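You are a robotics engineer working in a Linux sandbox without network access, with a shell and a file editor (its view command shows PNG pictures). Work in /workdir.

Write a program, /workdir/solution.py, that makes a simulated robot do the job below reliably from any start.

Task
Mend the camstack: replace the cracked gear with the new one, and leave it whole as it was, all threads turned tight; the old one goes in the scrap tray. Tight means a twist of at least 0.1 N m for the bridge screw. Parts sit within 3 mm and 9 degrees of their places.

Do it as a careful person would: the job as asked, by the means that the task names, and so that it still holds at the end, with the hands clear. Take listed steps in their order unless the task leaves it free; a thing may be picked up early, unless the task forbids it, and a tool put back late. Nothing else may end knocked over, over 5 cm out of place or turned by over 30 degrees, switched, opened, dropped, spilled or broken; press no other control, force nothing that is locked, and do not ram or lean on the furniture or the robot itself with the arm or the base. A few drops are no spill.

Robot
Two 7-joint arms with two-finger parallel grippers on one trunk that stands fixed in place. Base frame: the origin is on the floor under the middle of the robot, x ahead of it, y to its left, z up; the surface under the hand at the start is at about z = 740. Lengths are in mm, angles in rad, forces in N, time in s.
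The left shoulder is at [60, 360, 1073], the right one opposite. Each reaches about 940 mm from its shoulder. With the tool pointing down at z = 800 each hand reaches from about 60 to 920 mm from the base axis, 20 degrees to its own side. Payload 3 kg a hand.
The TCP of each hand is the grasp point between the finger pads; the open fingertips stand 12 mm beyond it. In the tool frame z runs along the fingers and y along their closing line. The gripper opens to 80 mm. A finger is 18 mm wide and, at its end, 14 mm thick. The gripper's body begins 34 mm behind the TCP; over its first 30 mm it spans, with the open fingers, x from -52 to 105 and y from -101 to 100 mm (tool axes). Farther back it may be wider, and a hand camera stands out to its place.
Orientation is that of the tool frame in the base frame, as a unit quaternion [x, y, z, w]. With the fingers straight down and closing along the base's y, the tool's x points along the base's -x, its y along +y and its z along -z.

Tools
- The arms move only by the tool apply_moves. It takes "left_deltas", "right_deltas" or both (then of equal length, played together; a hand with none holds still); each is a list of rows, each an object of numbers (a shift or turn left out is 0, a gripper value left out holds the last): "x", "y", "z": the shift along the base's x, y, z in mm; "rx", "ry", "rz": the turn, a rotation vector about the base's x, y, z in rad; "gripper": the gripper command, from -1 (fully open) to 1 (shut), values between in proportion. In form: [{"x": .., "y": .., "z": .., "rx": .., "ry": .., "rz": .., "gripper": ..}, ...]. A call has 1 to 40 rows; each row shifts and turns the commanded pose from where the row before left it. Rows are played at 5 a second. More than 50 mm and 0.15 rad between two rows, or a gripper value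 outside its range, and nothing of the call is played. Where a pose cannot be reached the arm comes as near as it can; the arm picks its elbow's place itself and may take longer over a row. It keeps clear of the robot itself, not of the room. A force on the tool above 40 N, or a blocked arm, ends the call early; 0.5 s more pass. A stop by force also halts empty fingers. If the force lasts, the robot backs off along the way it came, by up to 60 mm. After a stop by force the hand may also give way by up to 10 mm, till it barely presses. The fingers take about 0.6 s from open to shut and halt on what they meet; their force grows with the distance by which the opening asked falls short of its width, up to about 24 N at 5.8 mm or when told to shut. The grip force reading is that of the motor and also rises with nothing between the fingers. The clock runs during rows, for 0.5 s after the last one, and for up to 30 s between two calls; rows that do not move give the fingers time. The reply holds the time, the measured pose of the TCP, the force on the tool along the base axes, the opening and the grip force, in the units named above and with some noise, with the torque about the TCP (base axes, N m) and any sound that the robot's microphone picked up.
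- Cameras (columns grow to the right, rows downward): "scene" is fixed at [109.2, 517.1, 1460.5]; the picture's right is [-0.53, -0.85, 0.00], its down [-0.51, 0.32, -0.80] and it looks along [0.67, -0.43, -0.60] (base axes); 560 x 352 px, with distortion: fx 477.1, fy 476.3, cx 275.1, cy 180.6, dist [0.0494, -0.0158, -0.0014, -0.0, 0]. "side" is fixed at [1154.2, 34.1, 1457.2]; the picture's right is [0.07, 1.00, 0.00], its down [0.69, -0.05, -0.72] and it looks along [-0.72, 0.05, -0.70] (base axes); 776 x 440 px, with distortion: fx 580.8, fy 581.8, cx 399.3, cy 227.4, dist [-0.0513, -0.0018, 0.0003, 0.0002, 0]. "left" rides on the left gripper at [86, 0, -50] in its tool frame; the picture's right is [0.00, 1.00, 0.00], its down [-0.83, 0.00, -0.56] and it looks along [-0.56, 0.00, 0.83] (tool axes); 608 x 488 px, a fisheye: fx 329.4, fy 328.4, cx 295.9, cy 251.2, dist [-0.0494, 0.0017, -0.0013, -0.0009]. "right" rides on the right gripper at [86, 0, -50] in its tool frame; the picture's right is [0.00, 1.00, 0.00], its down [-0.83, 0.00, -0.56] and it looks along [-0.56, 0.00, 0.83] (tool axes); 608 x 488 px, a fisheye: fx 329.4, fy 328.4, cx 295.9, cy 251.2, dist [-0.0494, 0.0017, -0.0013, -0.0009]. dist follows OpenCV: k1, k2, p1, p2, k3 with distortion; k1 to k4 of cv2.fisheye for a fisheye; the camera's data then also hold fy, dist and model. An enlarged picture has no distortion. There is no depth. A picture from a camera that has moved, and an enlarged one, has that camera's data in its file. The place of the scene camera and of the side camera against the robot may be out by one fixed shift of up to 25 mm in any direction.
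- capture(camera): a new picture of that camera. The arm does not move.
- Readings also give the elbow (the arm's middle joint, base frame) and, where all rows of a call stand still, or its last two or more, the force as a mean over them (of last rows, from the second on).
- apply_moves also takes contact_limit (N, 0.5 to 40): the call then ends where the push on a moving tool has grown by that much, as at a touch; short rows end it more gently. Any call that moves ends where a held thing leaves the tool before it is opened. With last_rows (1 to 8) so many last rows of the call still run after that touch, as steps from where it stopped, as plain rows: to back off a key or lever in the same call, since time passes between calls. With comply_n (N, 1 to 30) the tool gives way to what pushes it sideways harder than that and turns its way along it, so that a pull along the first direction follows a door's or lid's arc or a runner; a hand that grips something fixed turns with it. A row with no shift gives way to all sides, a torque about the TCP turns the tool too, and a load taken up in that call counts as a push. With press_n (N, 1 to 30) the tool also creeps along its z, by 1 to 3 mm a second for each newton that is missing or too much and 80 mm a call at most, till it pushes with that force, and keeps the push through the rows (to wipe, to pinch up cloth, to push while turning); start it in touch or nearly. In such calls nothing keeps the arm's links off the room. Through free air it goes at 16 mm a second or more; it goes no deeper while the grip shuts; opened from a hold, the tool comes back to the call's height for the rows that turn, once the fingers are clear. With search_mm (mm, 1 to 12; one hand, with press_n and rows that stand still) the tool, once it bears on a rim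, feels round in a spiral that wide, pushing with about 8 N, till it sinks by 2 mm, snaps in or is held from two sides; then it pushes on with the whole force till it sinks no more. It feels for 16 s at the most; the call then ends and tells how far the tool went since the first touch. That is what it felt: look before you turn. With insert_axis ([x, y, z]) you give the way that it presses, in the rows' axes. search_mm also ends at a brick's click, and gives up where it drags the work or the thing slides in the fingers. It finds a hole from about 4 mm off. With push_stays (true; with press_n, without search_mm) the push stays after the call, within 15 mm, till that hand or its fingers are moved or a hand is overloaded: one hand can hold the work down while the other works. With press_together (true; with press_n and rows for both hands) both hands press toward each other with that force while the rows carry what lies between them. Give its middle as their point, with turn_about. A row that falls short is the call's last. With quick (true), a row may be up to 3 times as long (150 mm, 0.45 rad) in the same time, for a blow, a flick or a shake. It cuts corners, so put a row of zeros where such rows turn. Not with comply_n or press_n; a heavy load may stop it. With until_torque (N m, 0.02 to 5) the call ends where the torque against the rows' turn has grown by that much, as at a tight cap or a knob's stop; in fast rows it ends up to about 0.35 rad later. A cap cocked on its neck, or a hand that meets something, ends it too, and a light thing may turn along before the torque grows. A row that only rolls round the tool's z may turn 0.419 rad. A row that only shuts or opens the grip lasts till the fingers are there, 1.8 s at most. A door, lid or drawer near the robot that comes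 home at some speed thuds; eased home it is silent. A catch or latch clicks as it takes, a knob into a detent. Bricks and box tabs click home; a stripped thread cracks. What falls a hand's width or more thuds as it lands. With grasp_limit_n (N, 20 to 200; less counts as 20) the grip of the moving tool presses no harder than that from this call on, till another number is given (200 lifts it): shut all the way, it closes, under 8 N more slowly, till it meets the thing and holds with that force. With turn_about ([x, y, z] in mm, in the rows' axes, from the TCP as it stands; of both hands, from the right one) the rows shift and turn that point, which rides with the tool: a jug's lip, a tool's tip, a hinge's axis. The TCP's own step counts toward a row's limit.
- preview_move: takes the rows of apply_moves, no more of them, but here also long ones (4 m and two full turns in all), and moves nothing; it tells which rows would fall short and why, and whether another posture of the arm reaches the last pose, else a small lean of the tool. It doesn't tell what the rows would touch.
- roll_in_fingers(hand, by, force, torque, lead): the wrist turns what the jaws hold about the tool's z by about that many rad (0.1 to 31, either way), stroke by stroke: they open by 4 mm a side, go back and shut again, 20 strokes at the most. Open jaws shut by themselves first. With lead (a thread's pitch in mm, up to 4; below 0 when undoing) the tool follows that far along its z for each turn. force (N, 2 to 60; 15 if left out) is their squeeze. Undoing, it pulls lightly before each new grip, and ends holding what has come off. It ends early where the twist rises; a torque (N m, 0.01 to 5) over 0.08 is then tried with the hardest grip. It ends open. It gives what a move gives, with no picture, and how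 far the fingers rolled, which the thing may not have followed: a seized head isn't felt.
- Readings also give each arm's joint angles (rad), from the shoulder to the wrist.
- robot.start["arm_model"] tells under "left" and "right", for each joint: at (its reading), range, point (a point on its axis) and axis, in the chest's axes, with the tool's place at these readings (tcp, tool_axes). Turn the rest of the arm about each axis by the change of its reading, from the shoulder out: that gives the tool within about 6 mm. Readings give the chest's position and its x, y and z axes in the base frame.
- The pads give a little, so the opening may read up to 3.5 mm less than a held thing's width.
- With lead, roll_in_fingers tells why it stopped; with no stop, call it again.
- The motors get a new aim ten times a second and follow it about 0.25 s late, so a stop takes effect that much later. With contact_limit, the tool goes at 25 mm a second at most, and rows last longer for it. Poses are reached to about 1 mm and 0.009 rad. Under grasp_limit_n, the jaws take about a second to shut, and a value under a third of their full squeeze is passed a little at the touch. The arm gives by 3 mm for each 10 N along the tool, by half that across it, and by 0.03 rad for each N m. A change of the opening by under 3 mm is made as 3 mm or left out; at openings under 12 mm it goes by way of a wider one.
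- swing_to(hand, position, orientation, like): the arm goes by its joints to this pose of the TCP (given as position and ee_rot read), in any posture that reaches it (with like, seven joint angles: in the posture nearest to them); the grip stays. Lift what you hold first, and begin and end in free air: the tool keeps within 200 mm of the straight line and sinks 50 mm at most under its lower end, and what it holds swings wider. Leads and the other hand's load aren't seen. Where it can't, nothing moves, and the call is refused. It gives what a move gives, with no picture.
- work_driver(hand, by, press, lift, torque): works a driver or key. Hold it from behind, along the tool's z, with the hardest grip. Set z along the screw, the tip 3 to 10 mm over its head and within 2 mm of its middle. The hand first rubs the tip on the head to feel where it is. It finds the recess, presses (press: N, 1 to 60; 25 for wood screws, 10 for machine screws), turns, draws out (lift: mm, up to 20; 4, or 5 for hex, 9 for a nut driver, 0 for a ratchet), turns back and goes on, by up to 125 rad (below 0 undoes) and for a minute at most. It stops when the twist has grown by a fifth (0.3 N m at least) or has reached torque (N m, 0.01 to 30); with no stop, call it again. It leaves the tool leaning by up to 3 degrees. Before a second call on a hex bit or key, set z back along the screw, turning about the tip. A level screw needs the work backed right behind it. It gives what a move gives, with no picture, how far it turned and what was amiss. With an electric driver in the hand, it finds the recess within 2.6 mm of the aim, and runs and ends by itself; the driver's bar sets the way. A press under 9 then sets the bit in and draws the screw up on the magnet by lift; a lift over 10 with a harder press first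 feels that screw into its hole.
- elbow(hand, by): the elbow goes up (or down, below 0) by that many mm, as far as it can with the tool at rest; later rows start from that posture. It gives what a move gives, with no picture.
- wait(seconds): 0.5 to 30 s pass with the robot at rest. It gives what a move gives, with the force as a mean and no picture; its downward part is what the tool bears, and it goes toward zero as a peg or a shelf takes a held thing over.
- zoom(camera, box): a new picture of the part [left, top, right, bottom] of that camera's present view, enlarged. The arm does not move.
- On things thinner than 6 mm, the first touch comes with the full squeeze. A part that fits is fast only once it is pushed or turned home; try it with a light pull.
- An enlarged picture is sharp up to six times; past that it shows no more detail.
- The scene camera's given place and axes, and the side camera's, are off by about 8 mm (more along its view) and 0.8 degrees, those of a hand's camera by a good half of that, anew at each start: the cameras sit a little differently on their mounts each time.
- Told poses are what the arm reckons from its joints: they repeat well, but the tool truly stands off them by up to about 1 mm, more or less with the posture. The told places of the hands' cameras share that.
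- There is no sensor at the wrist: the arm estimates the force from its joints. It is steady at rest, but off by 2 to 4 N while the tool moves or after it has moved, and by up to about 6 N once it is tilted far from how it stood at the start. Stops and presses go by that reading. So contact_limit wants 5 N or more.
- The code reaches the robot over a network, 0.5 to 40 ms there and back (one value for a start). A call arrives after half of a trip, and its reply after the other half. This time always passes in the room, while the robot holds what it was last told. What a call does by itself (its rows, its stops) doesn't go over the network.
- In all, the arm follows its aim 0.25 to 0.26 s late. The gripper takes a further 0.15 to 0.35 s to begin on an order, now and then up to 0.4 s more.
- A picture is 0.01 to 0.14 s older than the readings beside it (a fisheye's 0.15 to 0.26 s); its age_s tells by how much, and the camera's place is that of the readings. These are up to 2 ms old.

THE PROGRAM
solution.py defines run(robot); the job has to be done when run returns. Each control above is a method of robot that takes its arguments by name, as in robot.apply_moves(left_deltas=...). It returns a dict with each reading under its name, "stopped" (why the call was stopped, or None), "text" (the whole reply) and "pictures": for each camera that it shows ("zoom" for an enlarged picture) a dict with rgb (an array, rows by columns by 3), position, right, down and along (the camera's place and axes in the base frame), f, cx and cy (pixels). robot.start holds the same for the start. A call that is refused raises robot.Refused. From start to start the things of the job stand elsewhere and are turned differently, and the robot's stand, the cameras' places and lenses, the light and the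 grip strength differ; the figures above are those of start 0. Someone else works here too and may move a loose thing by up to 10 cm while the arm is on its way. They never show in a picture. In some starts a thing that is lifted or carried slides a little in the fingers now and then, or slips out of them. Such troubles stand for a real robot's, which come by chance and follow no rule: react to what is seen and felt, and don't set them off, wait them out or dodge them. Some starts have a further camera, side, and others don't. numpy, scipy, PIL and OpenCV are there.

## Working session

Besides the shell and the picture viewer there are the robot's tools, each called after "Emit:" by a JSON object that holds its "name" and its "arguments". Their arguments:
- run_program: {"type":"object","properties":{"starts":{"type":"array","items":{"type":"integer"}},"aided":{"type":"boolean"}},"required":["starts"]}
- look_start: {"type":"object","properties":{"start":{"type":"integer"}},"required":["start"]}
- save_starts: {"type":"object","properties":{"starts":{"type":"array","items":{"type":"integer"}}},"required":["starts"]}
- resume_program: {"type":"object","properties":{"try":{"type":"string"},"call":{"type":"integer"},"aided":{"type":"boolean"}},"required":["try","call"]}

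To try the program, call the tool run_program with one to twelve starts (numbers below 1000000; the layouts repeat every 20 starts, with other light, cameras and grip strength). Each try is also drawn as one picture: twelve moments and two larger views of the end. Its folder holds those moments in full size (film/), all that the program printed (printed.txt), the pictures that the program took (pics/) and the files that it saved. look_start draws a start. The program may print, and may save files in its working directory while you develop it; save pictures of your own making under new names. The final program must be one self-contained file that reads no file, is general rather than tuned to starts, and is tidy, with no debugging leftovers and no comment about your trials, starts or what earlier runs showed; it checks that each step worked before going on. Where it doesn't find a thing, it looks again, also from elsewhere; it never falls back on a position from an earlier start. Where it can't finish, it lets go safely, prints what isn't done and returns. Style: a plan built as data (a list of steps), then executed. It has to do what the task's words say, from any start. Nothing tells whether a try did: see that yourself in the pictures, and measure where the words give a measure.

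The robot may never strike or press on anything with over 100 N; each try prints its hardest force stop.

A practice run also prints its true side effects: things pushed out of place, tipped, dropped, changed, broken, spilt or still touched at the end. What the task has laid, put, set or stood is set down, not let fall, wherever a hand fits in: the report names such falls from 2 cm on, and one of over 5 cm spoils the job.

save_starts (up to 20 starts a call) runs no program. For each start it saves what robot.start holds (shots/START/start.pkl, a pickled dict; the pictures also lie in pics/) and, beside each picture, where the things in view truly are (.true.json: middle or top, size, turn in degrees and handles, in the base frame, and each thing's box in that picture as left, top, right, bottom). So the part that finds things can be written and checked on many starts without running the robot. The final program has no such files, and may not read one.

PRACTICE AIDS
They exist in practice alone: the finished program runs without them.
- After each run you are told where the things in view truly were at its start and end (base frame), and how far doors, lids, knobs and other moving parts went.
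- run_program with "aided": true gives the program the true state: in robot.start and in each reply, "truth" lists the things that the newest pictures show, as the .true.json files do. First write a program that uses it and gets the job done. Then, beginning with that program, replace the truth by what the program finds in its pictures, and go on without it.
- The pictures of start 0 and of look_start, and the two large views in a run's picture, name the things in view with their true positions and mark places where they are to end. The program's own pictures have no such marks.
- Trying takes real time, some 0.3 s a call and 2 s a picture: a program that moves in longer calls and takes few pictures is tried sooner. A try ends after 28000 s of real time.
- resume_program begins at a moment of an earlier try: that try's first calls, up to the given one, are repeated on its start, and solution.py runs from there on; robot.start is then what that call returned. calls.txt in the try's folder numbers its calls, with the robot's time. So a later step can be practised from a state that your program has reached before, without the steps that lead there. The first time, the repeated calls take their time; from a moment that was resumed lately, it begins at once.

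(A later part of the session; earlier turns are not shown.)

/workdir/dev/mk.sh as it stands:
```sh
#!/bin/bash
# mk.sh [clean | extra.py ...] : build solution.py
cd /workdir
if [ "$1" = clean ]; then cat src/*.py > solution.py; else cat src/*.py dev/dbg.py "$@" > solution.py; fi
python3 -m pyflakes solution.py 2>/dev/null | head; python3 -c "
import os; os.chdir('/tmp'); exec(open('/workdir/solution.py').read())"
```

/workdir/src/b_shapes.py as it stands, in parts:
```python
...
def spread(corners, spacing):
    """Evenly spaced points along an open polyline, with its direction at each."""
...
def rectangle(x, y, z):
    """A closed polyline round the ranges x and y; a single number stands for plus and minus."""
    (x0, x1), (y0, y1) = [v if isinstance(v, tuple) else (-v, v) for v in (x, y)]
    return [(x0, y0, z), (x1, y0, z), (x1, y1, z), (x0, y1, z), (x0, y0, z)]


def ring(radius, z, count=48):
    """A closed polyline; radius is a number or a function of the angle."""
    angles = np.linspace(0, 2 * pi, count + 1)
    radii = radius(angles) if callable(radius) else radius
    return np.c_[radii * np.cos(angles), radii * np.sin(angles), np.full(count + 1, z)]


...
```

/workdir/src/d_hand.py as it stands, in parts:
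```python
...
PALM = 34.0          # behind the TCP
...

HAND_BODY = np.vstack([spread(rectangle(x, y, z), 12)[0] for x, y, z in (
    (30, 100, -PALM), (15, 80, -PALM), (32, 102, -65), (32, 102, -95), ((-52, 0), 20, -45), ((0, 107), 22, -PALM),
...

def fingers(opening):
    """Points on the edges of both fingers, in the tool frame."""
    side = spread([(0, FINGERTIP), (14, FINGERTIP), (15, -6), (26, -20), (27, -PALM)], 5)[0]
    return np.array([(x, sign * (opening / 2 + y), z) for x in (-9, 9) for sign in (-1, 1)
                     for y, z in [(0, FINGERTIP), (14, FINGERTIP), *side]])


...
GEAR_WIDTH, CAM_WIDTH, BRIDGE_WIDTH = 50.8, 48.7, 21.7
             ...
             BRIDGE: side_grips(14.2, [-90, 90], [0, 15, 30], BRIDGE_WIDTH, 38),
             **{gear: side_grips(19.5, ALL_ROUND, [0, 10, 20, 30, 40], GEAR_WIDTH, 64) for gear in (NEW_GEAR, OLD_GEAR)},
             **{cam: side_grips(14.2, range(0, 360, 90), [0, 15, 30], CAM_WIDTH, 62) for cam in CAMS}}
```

```bash
cd /workdir; cat src/e_worker.py
```

```text
# ---------------------------------------------------------------- finding and moving things

WORK_AREA = (np.arange(420, 1010, 5), np.arange(-500, 540, 5))
LOOKOUTS = [("left", (590, 230, 1090), 0), ("right", (620, -230, 1090), 0), ("left", (680, 20, 1070), -90),
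            ("right", (680, -120, 1070), 90), ("left", (520, 200, 1050), -160)]
HOVER = 90.0       # the hand looks at a thing from this far before it takes it
CARRY = 115.0      # on the way, everything stays this high over the table
SEEN = 0.6         # this much of an outline has to show,
IN_HAND = 0.45     # or this much where fingers or the shaft hide some of it


class Worker:
    """Finds things on the table, takes them and puts them down."""

    def __init__(self, robot):
        readings = dict(robot.start)
        self.left, self.right = self.hands = [Hand(robot, name, readings) for name in ("left", "right")]
        self.table = 740.0
        self.places = {}      # where the things lie that no hand holds
        self.strayed = set()  # those that may no longer be there

    # ----- room

    def clearance(self, points, ignoring=()):
        """The distance from the points to the nearest thing."""
        gaps = [99.0]
        for shape, place in self.places.items():
            if shape not in ignoring:
                local = carry(inverse(place), points)
                gaps += [norm(local - np.clip(local, low, high)).min() for low, high in shape.solids]
        return min(gaps)

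    def merit(self, hand, tool, opening, ignoring):
        """How good a pose is for taking or leaving a thing; None if the hand cannot go there."""
        if not hand.reaches(tool):
            return None
        hull = np.vstack([HAND_BODY, fingers(opening)])
        swept = np.vstack([carry(tool, hull - UP * back) for back in (0, 20, 40, 65, HOVER)])
        room = min(self.clearance(swept, ignoring), carry(tool, HAND_BODY)[:, 2].min() - self.table)
        if room < 2.5:
            return None
        return min(room, 12) - 25 * norm(yaw_and_lean(tool)[1]) - abs(hand.wrist_angle(tool))

    def best_target(self, hand, held, opening, targets, ignoring):
        """Of poses for a held thing, the one at which the hand has most room, or None."""
        rated = [(self.merit(hand, target @ inverse(held), opening, ignoring), target) for target in targets]
        return max((pair for pair in rated if pair[0] is not None), key=lambda pair: pair[0], default=(0, None))[1]

    def best_grip(self, shape, hands, grips, targets=None):
        """The best hand and grip for a lying thing that also serve at one of the targets, or None."""
        rated = [(self.merit(hand, self.places[shape] @ grip.tool, grip.opening, [shape]), hand, grip)
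                 for hand in hands for grip in grips]
        rated = [(merit - 20 * bool(hand.load), hand, grip) for merit, hand, grip in rated if merit is not None]
        for _, hand, grip in sorted(rated, key=lambda choice: -choice[0]):
            if not targets or self.best_target(hand, inverse(grip.tool), grip.width + 6, targets, [shape]) is not None:
                return hand, grip
        return None

    # ----- moving about

    def go(self, hand, goal, **how):
        arrived = hand.move(goal, **how)
        self.check_load(hand)
        if not arrived:
            raise Failed(f"the {hand.name} hand did not get to its aim ({hand.readings['stopped'] or 'out of reach'})")

    def check_load(self, hand):
        if hand.load and hand.width < 0.6 * hand.grip.width:
            shape, hand.load = hand.load, None
            self.places[shape] = hand.tool @ hand.held
            self.strayed.add(shape)
            raise Failed(f"the {shape.name} has left the fingers")

    def travel(self, hand, goal, opening=None, alone=True):
        """Go up, across and down to goal, after the other hand has made way."""
        if alone:
            self.park(self.right if hand is self.left else self.left)
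        hull, start = hand.hull, hand.tool
        height = self.table + CARRY - min((hull @ tool[2, :3]).min() for tool in hand.path(start, goal))
        first, last = [at_height(tool, max(tool[2, 3], height)) for tool in (start, goal)]
        for detour in (0, 70, 140):
            route = [first, shifted(first, (-detour, 0, 0)), shifted(last, (-detour, 0, 0)), last]
            poses = [tool for a, b in zip(route, route[1:]) for tool in hand.path(a, b)[1:-1]]
            if not poses or self.clearance(np.vstack([carry(tool, hull) for tool in poses])) > 8:
                break
        route = [start, *route, goal]
        for before, tool in zip(route, route[1:]):
            if not np.allclose(before, tool):
                self.go(hand, tool, opening=opening)

    def park(self, hand):
        position = np.array([480, 400 * hand.side, 1060])
        if norm(hand.tool[:3, 3] - position) > 30:
            self.travel(hand, tool_pose(position, hand.easy_yaw(position)), alone=False)

    # ----- looking

    def on_table(self, shape, place):
        return flat_pose((*place[:2, 3], self.table), yaw_of(place)) @ shape.lying

    def inspect(self, hand, shape, guess, reach, swing, axes=np.eye(3)[:2], freedom=FLAT, least=SEEN):
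        """The thing's pose near guess, from an enlarged picture, or None if it is not there."""
        view = hand.zoom(carry(guess, shape.corners), reach)
        place = refine([view], shape, search(view, shape, guess, reach, swing, axes), freedom)[0]
        return place if support(view, shape, place) > least else None

    def spot(self, hand, view, shape):
        """Search a whole picture for a thing that lies on the table; tells whether it was found."""
        spots = grid(*WORK_AREA, self.table)
        mat = np.nanmedian(sample(logarithm(view.rgb), view.project(spots[10:80, 40:160]), np.nan), axis=(0, 1))
        last_yaw = yaw_of(self.places[shape]) if shape in self.places else 0.0
        sweep = 0.5 if shape in (LEAFLET, CAMSTACK) else shape.period / 2
        count = int(sweep / shape.yaw_step)
        for score, guess in candidates(view, mat, shape, spots, last_yaw + np.arange(-count, count + 1) * shape.yaw_step):
            if score > 0.4:
                place = self.inspect(hand, shape, guess, 12 + 8 * shape.grain, min(shape.yaw_step, shape.period / 2))
                if place is not None:
                    self.places[shape] = self.on_table(shape, place)
                    self.strayed.discard(shape)
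                    return True
        return False

    def survey(self, shapes):
        """Look for things from one lookout after another; returns those that were not found."""
        for name, position, yaw in LOOKOUTS:
            if shapes:
                hand = getattr(self, name)
                self.travel(hand, tool_pose(position, radians(yaw)), None if hand.load else 80)
                view = hand.capture()
                shapes = [shape for shape in shapes if not self.spot(hand, view, shape)]
        return shapes

    def find(self, *shapes):
        missing = self.survey(shapes)
        if missing:
            raise Failed(f"the {missing[0].name} is nowhere to be seen")

    def look_again(self, hand, shape):
        """Measure a thing from close by, and give up the present aim if it has been moved."""
        before = self.places[shape]
        place = self.inspect(hand, shape, before, 6 + 6 * shape.grain, 0.2)
        if place is None:
            self.strayed.add(shape)
            raise Failed(f"the {shape.name} is not where it was")
        self.places[shape] = at_height(place, before[2, 3])

    def look_in_hand(self, hand):
        """Measure how the load sits in the fingers; tells whether it could be seen."""
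        tool = hand.tool
        freedom = (3, 3, 3, 0, 0.05, 0.05) if hand.load is DRIVER else (5, 5, 2, 0.03, 0.03, 0.2)
        place = self.inspect(hand, hand.load, tool @ hand.held, 6, 0.12, tool[:3, ::2].T, freedom, IN_HAND)
        if place is not None:
            hand.held = inverse(tool) @ place
        return place is not None

    # ----- taking and putting

    def pick(self, hand, shape, grip):
        if hand.load:
            self.set_aside(hand)
        back = pose((0, 0, -HOVER))
        self.travel(hand, self.places[shape] @ grip.tool @ back, grip.opening)
        self.look_again(hand, shape)
        tool = self.places[shape] @ grip.tool
        self.go(hand, tool @ pose((0, 0, -60)))
        hand.move(tool, touch=8)
        if norm((hand.tool - tool)[:3, 3]) < 3:
            hand.open_to(0)
        if abs(hand.width - grip.width) > 3:
            hand.open_to(grip.opening)
            self.go(hand, hand.tool @ back)
            raise Failed(f"the fingers did not get hold of the {shape.name}")
        hand.load, hand.grip = shape, grip
        hand.held = inverse(hand.tool) @ self.places.pop(shape)

    def let_go(self, hand):
        """Open the fingers a little and draw them back."""
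        self.places[hand.load] = hand.tool @ hand.held
        hand.load = None
        hand.open_to(hand.width + 7)
        self.go(hand, hand.tool @ pose((0, 0, -HOVER)), step=25)

    def put(self, hand, target):
        """Set the load down at target, or on whatever bears it within 10 mm of that."""
        shape = hand.load
        self.travel(hand, shifted(target @ inverse(hand.held), UP * 40))
        self.look_in_hand(hand)
        tool = target @ inverse(hand.held)
        hand.move(shifted(tool, UP * -6), step=4, touch=6)
        self.check_load(hand)
        if hand.tool[2, 3] > tool[2, 3] + 10:
            self.go(hand, shifted(tool, UP * 60))
            self.strayed.update(thing for thing, place in self.places.items() if self.is_loose(thing))
            raise Failed(f"something is in the way of the {shape.name}")
        self.let_go(hand)
        self.places[shape] = target

    def is_loose(self, shape):
        return shape is not CAMSTACK and self.places[shape][2, 3] < self.table + 20

    def set_aside(self, hand, near=None):
        """Put the load on the free spot of the table that is nearest to near."""
        shape = hand.load
        if near is None:
            near = (640, -300) if shape is DRIVER else self.places[CAMSTACK][:2, 3] + (-160, 130 * hand.side)
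        yaw = yaw_of(hand.tool @ hand.held) if hand.tool[2, 2] < -0.6 and shape is not DRIVER else pi / 2
        spots = grid(*WORK_AREA, self.table)[8::4, ::4].reshape(-1, 3)
        for spot in spots[np.argsort(norm(spots[:, :2] - near))]:
            target = flat_pose(spot, yaw) @ shape.lying
            footprint = carry(target, np.vstack([shape.corners, shape.edges[:, :3]]))
            if self.clearance(footprint) > 36 and \
                    self.best_target(hand, hand.held, hand.grip.opening, [target], ()) is not None:
                return self.put(hand, target)
        raise Failed(f"there is no room for the {shape.name}")

    def holder(self, shape):
        return next((hand for hand in self.hands if hand.load is shape), None)

    def bring_within_reach(self, shape, hands, grips, targets=None):
        """A hand and grip for the thing; if none serves, it is first moved to where both hands reach."""
        if self.strayed:
            self.find(*self.strayed)
        if not self.best_grip(shape, hands, grips, targets):
            choice = self.best_grip(shape, self.hands, ANY_GRIPS[shape])
            if not choice:
                raise Failed(f"no hand can get at the {shape.name}")
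            self.pick(choice[0], shape, choice[1])
            self.set_aside(choice[0], None if shape is DRIVER else (540, 20))
        choice = self.best_grip(shape, hands, grips, targets)
        if not choice:
            raise Failed(f"the {shape.name} cannot be taken as it has to be")
        return choice

    def fetch(self, shape, hand, grips):
        """See to it that the hand holds the thing with one of these grips."""
        holder = self.holder(shape)
        if holder is hand and hand.grip in grips:
            return
        if holder:
            self.set_aside(holder)
        self.pick(hand, shape, self.bring_within_reach(shape, [hand], grips)[1])

    def deliver(self, shape, targets):
        """Put the thing down at the first of these groups of poses that a hand can serve."""
        everywhere = [target for group in targets for target in group]
        hand = self.holder(shape)
        if hand and self.best_target(hand, hand.held, hand.width + 7, everywhere, ()) is None:
            self.set_aside(hand)
        if not self.holder(shape):
            hand, grip = self.bring_within_reach(shape, self.hands, ANY_GRIPS[shape], everywhere)
            self.pick(hand, shape, grip)
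        for group in targets:
            target = self.best_target(hand, hand.held, hand.width + 7, group, ())
            if target is not None:
                return self.put(hand, target)
        raise Failed(f"the {shape.name} cannot be put in its place")
```

```bash
cd /workdir; cat src/f_job.py; cat dev/dbg.py; cat dev/x.py
```

```text
# ---------------------------------------------------------------- the job

# The height of each part's underside on the camstack.
SEATS = {BRIDGE: BRIDGE_SEAT, OLD_GEAR: GEAR_SEAT, NEW_GEAR: GEAR_SEAT,
         **{cam: GEAR_SEAT + GEAR_HEIGHT + CAM_HEIGHT * level for level, cam in enumerate(reversed(CAMS))}}
TAKE_OFF_GRIPS = {**{shape: FITTING_GRIPS[shape][0] for shape in (BRIDGE, *CAMS)},
                  CAMS[-1]: grip_from_behind(15.5, CAM_WIDTH), OLD_GEAR: grip_from_behind(12.5, GEAR_WIDTH)}
SCREWS = {"left screw": SCREW_Y, "right screw": -SCREW_Y}
PITCH = 1.0
FINGERTIPS = (0, 0, FINGERTIP)

# From these the camera is calibrated: the TCP's place from the camstack's foot, and the wrist's turn.
CALIBRATION_VIEWS = {"left": [((-15, 60, 215), 80), ((-50, -10, 170), 0), ((-15, 70, 200), 0), ((-40, 40, 190), -80)],
                     "right": [((-30, -90, 240), -50), ((-70, -20, 190), 10), ((-30, -60, 220), 80)]}
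HANDOVER = tool_pose((560, -20, 950), radians(200), pi / 2 * heading(radians(20)))


class Job(Worker):
    """The steps of the job. After a failure each can be run again."""

    def __init__(self, robot):
        super().__init__(robot)
        self.driver_home = None

    def on_camstack(self, x, y, z):
        return carry(self.places[CAMSTACK], (x, y, z))

    def seat(self, shape):
        return shifted(self.places[CAMSTACK], UP * SEATS[shape])

    def feel(self, point, probe):
        """Lower a point of the left tool onto the work near point; returns how much higher it touches."""
        hand = self.left
        self.travel(hand, hand.aimed(point + UP * 14, probe), None if hand.load else 0)
        if hand.move(shifted(hand.tool, UP * -22), step=1.5, touch=6):
            raise Failed("nothing was felt where the camstack should be")
        height = carry(hand.tool, probe)[2] - point[2]
        self.go(hand, shifted(hand.tool, UP * 8))
        return height

    # ----- getting to know the workplace

    def calibrate(self, name):
        """Measure how a hand's camera sits on its mount; the left one also fixes the camstack's pose."""
        hand, views = getattr(self, name), []
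        hand.camera_error = np.eye(4)
        for offset, turn in CALIBRATION_VIEWS[name]:
            self.travel(hand, hand.aimed(self.places[CAMSTACK][:3, 3] + offset, turn=radians(turn)), 80)
            views.append(hand.zoom(carry(self.places[CAMSTACK], CAMSTACK.corners[:8]), 35))
        place, error = calibration(views, self.places[CAMSTACK], FLAT if hand is self.left else (1, 1, 0, 0, 0, 0.001))
        if min(support(view.moved(error), CAMSTACK, place) for view in views) < SEEN:
            raise Failed(f"the {name} camera's pictures of the camstack do not agree")
        if hand is self.left:
            self.places[CAMSTACK] = place
            self.table += self.feel(self.on_camstack(0, SCREW_Y / 2, BRIDGE_TOP), FINGERTIPS)
            self.places[CAMSTACK], error = calibration(views, at_height(place, self.table), FLAT)
        hand.camera_error = error

    def find_the_rest(self):
        missing = self.survey([LEAFLET, BLOCK, NEW_GEAR, TRAY, DRIVER])
        self.find(*[shape for shape in missing if shape not in (LEAFLET, BLOCK)])

    def lay_out_new_gear(self):
        if self.holder(NEW_GEAR):
            self.set_aside(self.holder(NEW_GEAR), (540, 20))
        self.bring_within_reach(NEW_GEAR, [self.left], FITTING_GRIPS[NEW_GEAR])

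    # ----- the screwdriver

    def pick(self, hand, shape, grip):
        super().pick(hand, shape, grip)
        if shape is DRIVER and self.driver_home is None:
            self.driver_home = self.on_table(DRIVER, hand.tool @ hand.held)

    def hanging_driver(self):
        """The pose in which the screwdriver goes from hand to hand: tip down in the right one."""
        place = HANDOVER @ self.right.held
        return pose(place[:3, 3], np.cross(place[:3, 0], -UP)) @ pose(-place[:3, 3]) @ place

    def take_driver(self):
        """The right hand holds the screwdriver up by its shaft, and the left takes it from behind."""
        left, right = self.hands
        if left.load is DRIVER:
            return
        if left.load:
            self.set_aside(left)
        self.fetch(DRIVER, right, SHAFT_GRIPS)
        self.travel(right, HANDOVER)
        self.look_in_hand(right)
        self.go(right, self.hanging_driver() @ inverse(right.held))
        place = right.tool @ right.held
        point, across = carry(place, (PALM - DRIVER_END, 0, 0)), atan2(place[1, 1], place[0, 1]) - pi / 2
        tool = left.aimed(point, turn=wrap(across - left.easy_yaw(point), pi))
        self.travel(left, shifted(tool, UP * 65), 54, alone=False)
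        self.go(left, shifted(tool, UP * 55))
        left.move(shifted(tool, UP * -8), step=4, touch=6)
        self.check_load(right)
        if abs(left.tool[2, 3] - point[2]) < 9:
            left.open_to(0)
        if abs(left.width - 33) > 3:
            left.open_to(54)
            self.go(left, shifted(tool, UP * 65))
            raise Failed("the left hand did not get hold of the screwdriver")
        left.load, left.held = DRIVER, inverse(left.tool) @ at_height(place, left.tool[2, 3] + PALM - DRIVER_END)
        left.grip, right.load = Grip(inverse(left.held), left.width, 54), None
        right.open_to(30)
        self.go(right, right.tool @ pose((0, 0, -80)))

    def give_driver_back(self):
        """The right hand takes the screwdriver by its shaft again and keeps it."""
        left, right = self.hands
        if left.load is not DRIVER:
            return
        place = self.hanging_driver()
        self.travel(left, place @ inverse(left.held))
        self.look_in_hand(left)
        self.go(left, place @ inverse(left.held))
        tool = place @ inverse(right.held)
        back = tool @ pose((0, 0, -80))
        self.travel(right, back, 30, alone=False)
        if right.move(tool, touch=8):
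            right.open_to(0)
        if abs(right.width - right.grip.width) > 2:
            right.open_to(30)
            self.go(right, back)
            self.check_load(left)
            raise Failed("the right hand did not get hold of the screwdriver")
        right.load, left.load = DRIVER, None
        left.open_to(54)
        self.go(left, shifted(left.tool, UP * 65))

    def aim_driver(self, screw):
        """Set the tip over the screw, after measuring the one against the other in the same view."""
        hand, beside = self.left, self.on_camstack(0, SCREWS[screw] / 2, BRIDGE_TOP)
        self.travel(hand, hand.aimed(beside + UP * 30, carry(hand.held, (DRIVER_END, 0, 0))))
        self.look_in_hand(hand)
        hand.held = hand.held @ pose((self.feel(beside, carry(hand.held, (DRIVER_END, 0, 0))), 0, 0))
        tool = hand.tool
        place = self.inspect(hand, DRIVER_TIP, tool @ hand.held, 8, 0, tool[:3, :2].T, (0, 3, 3, 0, 0, 0), IN_HAND)
        bridge = self.inspect(hand, BRIDGE, self.seat(BRIDGE), 3, 0.02, least=IN_HAND)
        if place is None or bridge is None:
            raise Failed("the tip or the bridge could not be made out")
        tip = carry(inverse(tool) @ place, (DRIVER_END, 0, 0))
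        head = carry(bridge, (0, SCREWS[screw], BRIDGE_HEIGHT + HEAD_HEIGHT))
        self.go(hand, hand.aimed(beside + UP * 14, tip))
        self.go(hand, hand.aimed(head + UP * 10, tip))
        self.go(hand, hand.aimed(head + UP * 6, tip))

    def drive(self, screw, by, torque):
        """Turn a screw with the screwdriver; returns the reply."""
        self.take_driver()
        self.aim_driver(screw)
        reply = self.left.call("work_driver", hand="left", by=by, press=10, lift=4, torque=torque)
        self.go(self.left, shifted(self.left.tool, UP * 30))
        return reply

    def loosen(self, screw):
        reply = self.drive(screw, -3, 1.0)
        if reply["stopped"]:
            raise Failed(f"the {screw} was not loosened ({reply['stopped']})")

    def tighten(self, screw):
        reply = self.drive(screw, 9, 0.3)
        if "twist" not in (reply["stopped"] or ""):
            raise Failed(f"the {screw} is not tight yet ({reply['stopped'] or 'it still turns'})")

    def put_driver_home(self):
        """Lay the screwdriver where it was, or a little nearer if that is beyond the reach."""
        self.give_driver_back()
        home = self.driver_home
        nearer = self.right.bearing(home[:3, 3]) + pi
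        self.deliver(DRIVER, [[home]] + [[shifted(home, (*distance * heading(nearer + turn), 0))
                                          for turn in (0, -0.6, 0.6, -1.2, 1.2)] for distance in (14, 28)])

    # ----- the screws between the fingers

    def screw_height(self, screw):
        """How far the screw stands above its seat, as the fingertips feel it."""
        return self.feel(self.on_camstack(0, SCREWS[screw], BRIDGE_TOP + HEAD_HEIGHT), FINGERTIPS)

    def roll_screw(self, screw, height, **how):
        """Take the head with the fingertips and roll it; returns why that stopped."""
        hand = self.left
        tool = hand.aimed(self.on_camstack(0, SCREWS[screw], BRIDGE_TOP + max(height - 0.5, 0) + 0.9), FINGERTIPS)
        self.go(hand, shifted(tool, UP * 8), opening=20)
        hand.move(tool, step=2, touch=6)
        stopped = hand.call("roll_in_fingers", hand="left", **how)["stopped"] or ""
        if "come off" in stopped:
            hand.move(shifted(hand.tool, UP * -8), step=1, touch=5)
        hand.open_to(20)
        self.go(hand, shifted(hand.tool, UP * 15))
        return stopped

    def unscrew(self, screw):
        """Turn a loosened screw out of its thread and leave it standing in the bridge."""
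        self.give_driver_back()
        before = -PITCH
        for _ in range(4):
            height = self.screw_height(screw)
            if height < before + PITCH / 2 and height < 3:
                self.loosen(screw)
                break
            if "come off" in self.roll_screw(screw, height, by=-31, force=25, lead=-PITCH):
                return
            before = height
        raise Failed(f"the {screw} has not come out")

    def run_in(self, screw):
        """Turn a screw down till less than a turn is left."""
        for _ in range(4):
            height = self.screw_height(screw)
            if height < PITCH:
                return
            self.roll_screw(screw, height, by=min(31, 2 * pi * height / PITCH + 3), force=15, lead=PITCH, torque=0.05)
        raise Failed(f"the {screw} does not go in")

    # ----- the parts on the shaft

    def take_off(self, shape):
        hand = self.left
        if shape not in self.places and hand.load is not shape:
            self.places[shape] = self.seat(shape)
        if shape in self.strayed:
            self.find(shape)
        if hand.load is not shape and not self.is_loose(shape):
            self.pick(hand, shape, TAKE_OFF_GRIPS[shape])
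            self.go(hand, shifted(hand.tool, UP * (BRIDGE_TOP + 12 - SEATS[shape])), step=6)
        if hand.load is shape:
            self.set_aside(hand)

    def put_on(self, shape):
        """Lower a part over the shaft as far as the palm allows, and let it slide onto its seat."""
        hand = self.left
        self.fetch(shape, hand, FITTING_GRIPS[shape])
        seats = [self.seat(shape) @ flat_pose((0, 0, 0), turn * pi / 2) for turn in range(4 if shape is NEW_GEAR else 1)]
        seat = min(seats, key=lambda place: abs(wrap(yaw_and_lean(place @ inverse(hand.held))[0] + pi / 2)))
        above = at_height(seat, self.table + BRIDGE_TOP + 9)
        self.travel(hand, above @ inverse(hand.held))
        if not self.look_in_hand(hand):
            self.set_aside(hand)
            raise Failed(f"the {shape.name} could not be made out in the fingers")
        self.go(hand, above @ inverse(hand.held))
        tool = seat @ inverse(hand.held)
        lowest = max(tool[2, 3] - 1, self.table + BRIDGE_TOP - PALM + 1.5)
        hand.move(at_height(hand.tool, lowest), step=3, touch=6)
        if hand.tool[2, 3] > lowest + 3:
            hand.play([{}] * 10, press_n=8, search_mm=3)
            hand.move(at_height(hand.tool, lowest), step=3, touch=6)
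        self.check_load(hand)
        if hand.tool[2, 3] > lowest + 3:
            self.go(hand, above @ inverse(hand.held), step=10)
            self.set_aside(hand)
            raise Failed(f"the {shape.name} does not go onto the shaft")
        self.let_go(hand)
        place = self.inspect(hand, shape, seat, 4, 0.1, least=IN_HAND)
        if place is None or norm((place - seat)[:3, 3]) > 2.5:
            raise Failed(f"the {shape.name} is not on its seat")
        self.places[shape] = seat

    def scrap_old_gear(self):
        self.find(TRAY)
        floor = shifted(self.places[TRAY], UP * TRAY_FLOOR)
        self.deliver(OLD_GEAR, [[floor @ flat_pose((0, 0, 0), yaw) for yaw in np.radians(ALL_ROUND)]])

    # ----- the end

    def check_screws(self):
        for screw in SCREWS:
            if self.screw_height(screw) > 0.7:
                raise Failed(f"the {screw} stands above its seat")

    def clear_hands(self):
        for hand in self.hands:
            self.park(hand)


PLAN = [
    ("find the camstack", Job.find, CAMSTACK),
    ("calibrate the left camera", Job.calibrate, "left"),
    ("calibrate the right camera", Job.calibrate, "right"),
    ("find the other things", Job.find_the_rest),
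    ("lay out the new gear", Job.lay_out_new_gear),
    *[(f"loosen the {screw}", Job.loosen, screw) for screw in SCREWS],
    *[(f"unscrew the {screw}", Job.unscrew, screw) for screw in SCREWS],
    *[(f"take off the {part.name}", Job.take_off, part) for part in (BRIDGE, *CAMS, OLD_GEAR)],
    *[(f"put on the {part.name}", Job.put_on, part) for part in (NEW_GEAR, *reversed(CAMS), BRIDGE)],
    *[(f"run in the {screw}", Job.run_in, screw) for screw in SCREWS],
    *[(f"tighten the {screw}", Job.tighten, screw) for screw in SCREWS],
    ("put the screwdriver back", Job.put_driver_home),
    ("put the cracked gear in the scrap tray", Job.scrap_old_gear),
    ("check that the screws are down", Job.check_screws),
    ("move the hands clear", Job.clear_hands),
]
TRIES = 4


def attempt(robot, job, text, action, *arguments):
    """Run one step, again after each failure; tells whether it was done."""
    for _ in range(TRIES):
        try:
            action(job, *arguments)
            return True
        except (Failed, robot.Refused) as trouble:
            print(f"{text}: {trouble}")
    return False


def run(robot):
    job = Job(robot)
    for number, step in enumerate(PLAN):
        if not attempt(robot, job, *step):
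            print("Not done: " + "; ".join(text for text, *_ in PLAN[number:]))
            return
    print("The camstack is mended.")


# ================================================================ DEV ONLY
import builtins,pickle,os,traceback
np.set_printoptions(precision=2,suppress=True,linewidth=220)
LOG=open('log.txt','w'); DBG=dict(n=0,T={},job=None,calls=0)
def log(*a): builtins.print(*a,file=LOG,flush=True)
TN={'camstack':'bearing bridge','screwdriver':'cross screwdriver','bridge':'bearing bridge','blue cam':'blue wave cam','green cam':'green blind hem cam','yellow cam':'yellow scallop cam','red cam':'red zigzag cam'}
def pp(F): return '(%.1f %.1f %.1f y%.1f)'%(*F[:3,3],np.degrees(yaw_of(F)))
def tp(F):
    y,l=yaw_and_lean(F); return '(%.1f %.1f %.1f y%.1f l%.1f)'%(*F[:3,3],np.degrees(y),np.degrees(norm(l)))
def tr(name):
    t=[t for t in DBG['T'] if t['name']==TN.get(name,name)]
    return ' '.join('T%s y%.0f t%s'%(x['centre'],x['yaw'],x['tilt']) for x in t)
_call=Hand.call
def call(s,control,**k):
    r=_call(s,control,**k); DBG['calls']+=1
    if 'truth' in r and control in('zoom','capture'): DBG['T']=r['truth']
    if control in('work_driver','roll_in_fingers') or 'search_mm' in k:
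        log('  #%d'%DBG['calls'],control,{a:b for a,b in k.items() if 'deltas' not in a},'t',r['time_s'],tp(s.tool),'w',s.width,'|',r['stopped'],'|',[l for l in r['text'].split('\n') if not l.startswith(('time_s','left_','right_','chest','left joints','right joints','stopped'))])
    return r
Hand.call=call
_move=Hand.move
def move(s,goal,**k):
    ok=_move(s,goal,**k); st=s.readings['stopped']
    log('      #%d'%DBG['calls'],s.name[0],'mv',tp(goal),'err',(s.tool-goal)[:3,3].round(1),'%.1f'%np.degrees(norm(turn_between(goal,s.tool))),'w',s.width,'F',s.readings[s.name+'_ft_force'],('touch' if 'changed by as much' in st else 'STOP '+st[:110]) if st else '' if ok else 'SHORT')
    return ok
Hand.move=move
def wrapview(name):
    f=getattr(Hand,name)
    def g(s,*a):
        v=f(s,*a); DBG['n']+=1; DBG['v']=v
        p={k:x for k,x in v.picture.items() if k!='rgb'}; p['jpg']=cv2.imencode('.jpg',v.rgb,[1,96])[1]
        pickle.dump(dict(picture=p,error=s.camera_error,tool=s.tool,truth=DBG['T'],hand=s.name),open('v%03d.pkl'%DBG['n'],'wb')); return v
    setattr(Hand,name,g)
wrapview('zoom'); wrapview('capture')
_support=support
def support(view,shape,place):
    DBG['last']=(_support(view,shape,place),place); return DBG['last'][0]
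_inspect=Worker.inspect
def inspect(s,hand,shape,guess,*a,**k):
    p=_inspect(s,hand,shape,guess,*a,**k); q,pl=DBG['last']; d=inverse(hand.tool)
    log('    v%03d'%DBG['n'],hand.name[0],'inspect',shape.name,'%.2f'%q,'OK' if p is not None else 'NO',pp(pl),'moved',(pl-guess)[:3,3].round(1),np.degrees(turn_between(guess,pl)).round(1),tr(shape.name),*(['in tool',(d@pl)[:3,3].round(1)] if hand.load is shape else []))
    pickle.dump(dict(shape=shape.name,guess=guess,place=pl,a=a,k=k),open('i%03d.pkl'%DBG['n'],'wb'))
    return p
Worker.inspect=inspect
_calibration=calibration
def calibration(views,guess,freedom):
    p,e=_calibration(views,guess,freedom)
    log('    calibration',pp(p),e[:3,3],np.degrees(turn_between(np.eye(4),e)),[round(_support(v.moved(e),CAMSTACK,p),2) for v in views],tr('camstack')); return p,e
_feel=Job.feel
def feel(s,*a):
    h=_feel(s,*a); log('    feel %.2f'%h); return h
Job.feel=feel
_pick=Worker.pick
def pick(s,hand,shape,grip):
    log('   pick',hand.name,shape.name,tp(s.places[shape]@grip.tool)); _pick(s,hand,shape,grip); log('   picked w',hand.width)
Worker.pick=pick
SHAPES={x.name:x for x in (*CAMS,NEW_GEAR,OLD_GEAR,CAMSTACK,BRIDGE,DRIVER,TRAY,BLOCK,LEAFLET)}
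def state(job):
    return dict(table=job.table,places={k.name:v for k,v in job.places.items()},strayed=[k.name for k in job.strayed],extra={k:v for k,v in vars(job).items() if k not in('left','right','hands','table','places','strayed')},
        hands=[dict(error=h.camera_error,load=h.load and h.load.name,grip=h.grip and vars(h.grip),held=h.held,mount=h.mount,lens={k:v for k,v in h.lens.items() if k!='rgb'},size=h.lens['rgb'].shape) for h in job.hands])
_attempt=attempt
def attempt(robot,job,text,action,*a):
    n=[p[0] for p in PLAN].index(text) if text in [p[0] for p in PLAN] else -1
    log('== step',n,text,'t',job.left.readings['time_s'],'call',DBG['calls']); DBG['job']=job
    pickle.dump(state(job),open('state%02d.pkl'%n,'wb'))
    def act(job,*a):
        try: action(job,*a)
        except Exception as e:
            log('!! FAILED',text,':',e,'t',job.left.readings['time_s'])
            if not isinstance(e,Failed): log(traceback.format_exc())
            raise
    return _attempt(robot,job,text,act,*a)
PLAN[7:]=[("give back",Job.give_driver_back),("put the screwdriver back", Job.put_driver_home)]
```

```bash
cd /workdir; cat dev/t3.py dev/t4.py dev/off.py dev/mont.py
```

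```text
exec(open('/workdir/dev/off.py').read())
import json,time
class R: start=pickle.load(open('/workdir/shots/0/start.pkl','rb'))
full={int(d.split('start')[-1])%20:truth(d) for d in RUNS}
def tp(F):
    y,l=yaw_and_lean(F); return '(%.0f %.0f %.0f y%.0f l%.0f)'%(*F[:3,3],np.degrees(y),np.degrees(norm(l)))
for n in range(20):
    T={}
    for f in sorted(glob.glob(f'/workdir/shots/{n}/pics/*.true.json')):
        d=json.load(open(f))
        for t in (d if isinstance(d,list) else d.get('things',d)): T.setdefault(t['name'],t)
    T.update(full.get(n,{}))
    j=Job(R); t0=time.time()
    for s in (CAMSTACK,NEW_GEAR,DRIVER,TRAY,LEAFLET,BLOCK):
        if NAMES.get(s.name,s.name) in T: j.places[s]=true_pose(T,s)
    def sh(s,c): return '-' if not c else c[0].name[0]+tp(j.places[s]@c[1].tool)+'m%.0f'%j.merit(c[0],j.places[s]@c[1].tool,c[1].opening,[s])
    g=j.best_grip(NEW_GEAR,[j.left],FITTING_GRIPS[NEW_GEAR]); o=f'L{n:<2d}'+('lf ' if LEAFLET in j.places else '   ')+'gear '+sh(NEW_GEAR,g)
    if not g: o+=' relay '+sh(NEW_GEAR,j.best_grip(NEW_GEAR,j.hands,ANY_GRIPS[NEW_GEAR]))
    j.places.pop(NEW_GEAR)
    g=j.best_grip(DRIVER,[j.right],SHAFT_GRIPS); o+=' | drv '+sh(DRIVER,g)
    if not g: o+=' relay '+sh(DRIVER,j.best_grip(DRIVER,j.hands,ANY_GRIPS[DRIVER]))
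    j.places[OLD_GEAR]=flat_pose(j.places[CAMSTACK][:3,3]+(-160,200,0))
    tg=[shifted(j.places[TRAY],UP*4)@flat_pose((0,0,0),y) for y in np.radians(ALL_ROUND)]
    g=j.best_grip(OLD_GEAR,j.hands,ANY_GRIPS[OLD_GEAR],tg); o+=' | scrap '+sh(OLD_GEAR,g)
    if g:
        t=j.best_target(g[0],inverse(g[1].tool),57,tg,()); o+=' -> '+tp(t@g[1].tool)+'m%.0f'%j.merit(g[0],t@g[1].tool,57,())
    print(o,'%.0fs'%(time.time()-t0))
exec(open('/workdir/dev/off.py').read())
class R: start=pickle.load(open('/workdir/shots/0/start.pkl','rb'))
for n in (15,13,11,16):
    T=truth(f'/workdir/runs/021_start{n}'); j=Job(R)
    for s in (CAMSTACK,NEW_GEAR,DRIVER,TRAY,LEAFLET,BLOCK):
        if NAMES.get(s.name,s.name) in T: j.places[s]=true_pose(T,s)
    print(n,j.places[LEAFLET][:2,3],np.degrees(yaw_of(j.places[LEAFLET])),'gear in leaflet frame',carry(inverse(j.places[LEAFLET]),j.places[NEW_GEAR][:3,3]))
    rows=[]
    for h in j.hands:
      for g in side_grips(19.5,range(0,360,10),[0,10,15,20,25,30,35,40,45,50],50,64):
        tool=j.places[NEW_GEAR]@g.tool
        if not h.reaches(tool): continue
        hull=np.vstack([HAND_BODY,fingers(64)]); out={}
        for s in (CAMSTACK,LEAFLET,DRIVER):
            loc=np.stack([carry(inverse(j.places[s])@tool,hull-UP*b) for b in (0,20,40,65,90)])
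            d=np.min([norm(loc-np.clip(loc,lo,hi)) for lo,hi in s.solids],0); k=np.unravel_index(d.argmin(),d.shape); out[s.name[:3]]=(round(d.min(),1),int(k[0]),hull[k[1]].round().tolist())
        y,l=yaw_and_lean(tool); rows.append((min(v[0] for v in out.values()),h.name,round(np.degrees(y)),round(np.degrees(norm(l))),out))
    for r in sorted(rows,key=lambda r:-r[0])[:4]: print('  ',str(r).replace('np.float64',''))
# offline helpers: load the program's sources and saved pictures
import glob,pickle,sys,os
for f in sorted(glob.glob('/workdir/src/*.py')): exec(compile(open(f).read(),f,'exec'),globals())
np.set_printoptions(precision=2,suppress=True,linewidth=200)
RUNS=sorted(glob.glob('/workdir/runs/021_*'))
def load(f,err=np.eye(4)):
    p,r=pickle.load(open(f if f.endswith('.pkl') else f+'.pkl','rb')); v=View(p,err); v.readings=r; return v
def truth(d): return pickle.load(open(d+'/truth.pkl','rb'))
def ortho(v,c,half,cell):
    g=np.arange(-half,half+1e-6,cell); P=np.stack(np.broadcast_arrays(c[0]+g[None,:],c[1]-g[:,None],c[2]),-1)
    return cv2.remap(v.rgb,v.project(P).astype(np.float32),None,cv2.INTER_LINEAR)
def sheet(ims,cols,out='/workdir/v/a.png'):
    h=max(i.shape[0] for i in ims); w=max(i.shape[1] for i in ims); W=np.zeros((h*((len(ims)+cols-1)//cols),w*cols,3),np.uint8)
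    for k,im in enumerate(ims): W[k//cols*h:k//cols*h+im.shape[0],k%cols*w:k%cols*w+im.shape[1]]=im
    cv2.imwrite(out,W[:,:,::-1])
def overlay(v,shape,place,size=None,col=(255,255,0),im=None):
    im=(255*(v.rgb/255.)**0.75).astype(np.uint8) if im is None else im; _,px,_=outline(v,shape,place)
    for p in px: cv2.circle(im,(int(p[0]*16),int(p[1]*16)),16,col,-1,cv2.LINE_AA,4)
    return cv2.resize(im,(size,size*im.shape[0]//im.shape[1]),interpolation=cv2.INTER_AREA) if size else im
def mat_of(v): return np.median(sample(logarithm(v.rgb),v.project(grid(np.arange(500,800,6),np.arange(-300,300,6),740))).reshape(-1,3),0)
NAMES={'camstack':'bearing bridge','screwdriver':'cross screwdriver'}
def true_pose(T,shape):
    t=T[NAMES.get(shape.name,shape.name)]; y=radians(t['yaw']+(90 if shape.name in('camstack','leaflet') else 0))
    F=flat_pose([*t['centre'][:2],740],y)@shape.lying
    return F@pose((-96.5,0,0)) if shape.name=='leaflet' else F
def err(F,G,shape): return np.r_[(F-G)[:3,3],np.degrees(wrap(yaw_of(F)-yaw_of(G),shape.period))]
CAM=(5,5,5,.012,.012,.012)
def calib(views,shape,guess):
    # each view on its own first, then the camera's shift from these, then everything
    P=[refine([v],shape,search(v,shape,guess,22,0.08))[0] for v in views]
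    A=np.vstack([np.c_[np.eye(2),-v.camera[:2,:3]] for v in views]); b=np.concatenate([p[:2,3]-guess[:2,3] for p in P])
    x=np.linalg.lstsq(np.vstack([A,np.c_[np.zeros((3,2)),0.1*np.eye(3)]]),np.r_[b,0,0,0],rcond=None)[0]
    g=flat_pose(guess[:3,3]+[x[0],x[1],0],np.mean([yaw_of(p) for p in P])); e=pose(x[2:])
    for reach in (10,3):
        g,ch=refine([v.moved(e) for v in views],shape,g,FLAT,CAM,reach); e=e@ch
    return g,e
import sys,cv2,numpy as np
# usage: mont.py out cols size files...
out,cols,size=sys.argv[1],int(sys.argv[2]),int(sys.argv[3]); fs=sys.argv[4:]
ims=[]
for f in fs:
    im=cv2.imread(f); k=size/max(im.shape[:2]); im=cv2.resize(im,None,fx=k,fy=k,interpolation=cv2.INTER_AREA if k<1 else cv2.INTER_CUBIC)
    im=(255*(im/255.)**0.75).astype(np.uint8)
    cv2.putText(im,f.split('/')[-1][:-4],(3,14),0,0.5,(0,255,255),1); ims.append(im)
h=max(i.shape[0] for i in ims); w=max(i.shape[1] for i in ims)
W=np.zeros((h*((len(ims)+cols-1)//cols),w*cols,3),np.uint8)
for k,im in enumerate(ims): W[k//cols*h:k//cols*h+im.shape[0],k%cols*w:k%cols*w+im.shape[1]]=im
cv2.imwrite(out,W)
```

```bash
cd /workdir; python3 - <<'E'
import re
p='src/d_hand.py'; s=open(p).read()
old=s[s.index('HAND_BODY = '):s.index('def fingers')]
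new='''HAND_BODY = np.vstack([spread(outline, 12)[0] for outline in (
    rectangle(30, 100, -PALM), rectangle(15, 80, -PALM), rectangle(32, 102, -65), rectangle(32, 102, -95),
    rectangle((-52, 0), 20, -45), rectangle((0, 100), 18, -PALM - 3), rectangle((0, 107), 20, -65),
    ring(58, -130), ring(58, -170), ring(58, -210), ring(58, -260))])


'''
s=s.replace(old,new)
s=s.replace('[0, 10, 20, 30, 40], GEAR_WIDTH','range(0, 41, 5), GEAR_WIDTH')
open(p,'w').write(s)
E
python3 dev/t3.py
```

```text
L0 lf gear l(717 -88 760 y-86 l0)m12 | drv r(822 -119 756 y104 l7)m8 | scrap l(520 300 760 y-45 l0)m12 -> (545 -176 764 y-98 l0)m9 1s
L1 lf gear l(620 -98 760 y-96 l0)m12 | drv - relay r(815 -231 757 y83 l4)m10 | scrap r(570 200 760 y90 l0)m12 -> (681 -322 764 y62 l0)m9 1s
L2    gear l(631 -13 760 y-10 l0)m11 | drv r(784 -210 754 y120 l4)m9 | scrap r(570 250 760 y90 l0)m12 -> (627 -205 764 y60 l0)m9 0s
L3 lf gear - relay r(747 -124 760 y67 l0)m12 | drv r(726 -279 754 y65 l4)m10 | scrap l(520 250 760 y-60 l0)m12 -> (554 -123 764 y-86 l0)m9 1s
L4 lf gear l(677 -72 760 y-61 l0)m12 | drv r(693 -208 754 y114 l4)m9 | scrap l(520 300 760 y-45 l0)m12 -> (545 -189 764 y-127 l0)m9 1s
L5    gear l(584 -47 760 y-76 l0)m12 | drv r(805 -127 754 y87 l4)m10 | scrap l(520 300 755 y-45 l5)m10 -> (673 -171 759 y151 l5)m-1 0s
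L6 lf gear - relay r(758 -129 760 y-2 l0)m11 | drv r(774 -277 754 y90 l4)m10 | scrap r(520 200 760 y90 l0)m12 -> (616 -214 764 y58 l0)m9 1s
L7    gear - relay r(731 -91 760 y83 l0)m12 | drv r(755 -224 754 y57 l4)m10 | scrap l(520 250 760 y-60 l0)m12 -> (598 -211 764 y-126 l0)m9 1s
L8 lf gear l(614 110 760 y-73 l0)m12 | drv - relay r(904 -205 768 y96 l25)m-0 | scrap l(620 300 757 y-45 l30)m-1 -> (794 -102 761 y159 l30)m-13 1s
L9    gear l(604 -88 760 y-77 l0)m12 | drv r(836 -225 754 y79 l4)m10 | scrap r(570 250 760 y90 l0)m12 -> (611 -230 764 y62 l0)m9 0s
L10lf gear - relay r(816 -107 755 y123 l5)m9 | drv - relay r(891 -292 764 y86 l16)m4 | scrap l(620 250 756 y-60 l15)m5 -> (701 -169 760 y160 l15)m-5 1s
L11lf gear - relay l(822 5 757 y-162 l25)m-1 | drv r(770 -131 754 y53 l4)m10 | scrap l(520 300 760 y-45 l0)m12 -> (577 -69 764 y-90 l0)m9 1s
L12   gear l(537 26 760 y-75 l0)m12 | drv r(747 -194 754 y95 l4)m10 | scrap l(570 250 760 y-60 l0)m12 -> (634 -139 764 y-111 l0)m9 0s
L13lf gear - relay l(835 86 756 y-152 l15)m0 | drv r(794 -144 754 y81 l4)m10 | scrap l(570 250 760 y-60 l0)m12 -> (646 -129 764 y-77 l0)m9 1s
L14lf gear l(785 225 760 y21 l0)m10 | drv r(749 -197 754 y87 l4)m10 | scrap l(570 300 760 y-45 l0)m12 -> (593 -115 764 y-51 l0)m9 1s
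L15lf gear - relay l(843 67 757 y-165 l25)m-6 | drv r(760 -85 754 y90 l4)m10 | scrap l(570 300 760 y-45 l0)m12 -> (598 2 764 y-95 l0)m9 1s
L16lf gear - relay r(799 10 757 y152 l25)m-0 | drv - relay r(833 -226 759 y77 l4)m10 | scrap l(520 300 755 y-45 l5)m10 -> (686 -144 759 y-169 l5)m0 1s
L17lf gear l(596 0 760 y-5 l0)m11 | drv r(821 -165 756 y64 l7)m9 | scrap l(520 300 760 y-45 l0)m12 -> (621 -144 764 y-75 l0)m9 1s
L18   gear - relay r(789 -43 760 y131 l0)m11 | drv r(789 -190 754 y86 l4)m10 | scrap l(520 200 760 y-60 l0)m12 -> (571 -204 764 y-135 l0)m8 1s
L19lf gear - relay r(741 -92 760 y60 l0)m12 | drv r(715 -224 754 y76 l4)m10 | scrap l(520 300 760 y-45 l0)m12 -> (528 13 764 y-83 l0)m9 1s
```

```bash
cd /workdir; dev/mk.sh
```

```text
(no output)
```

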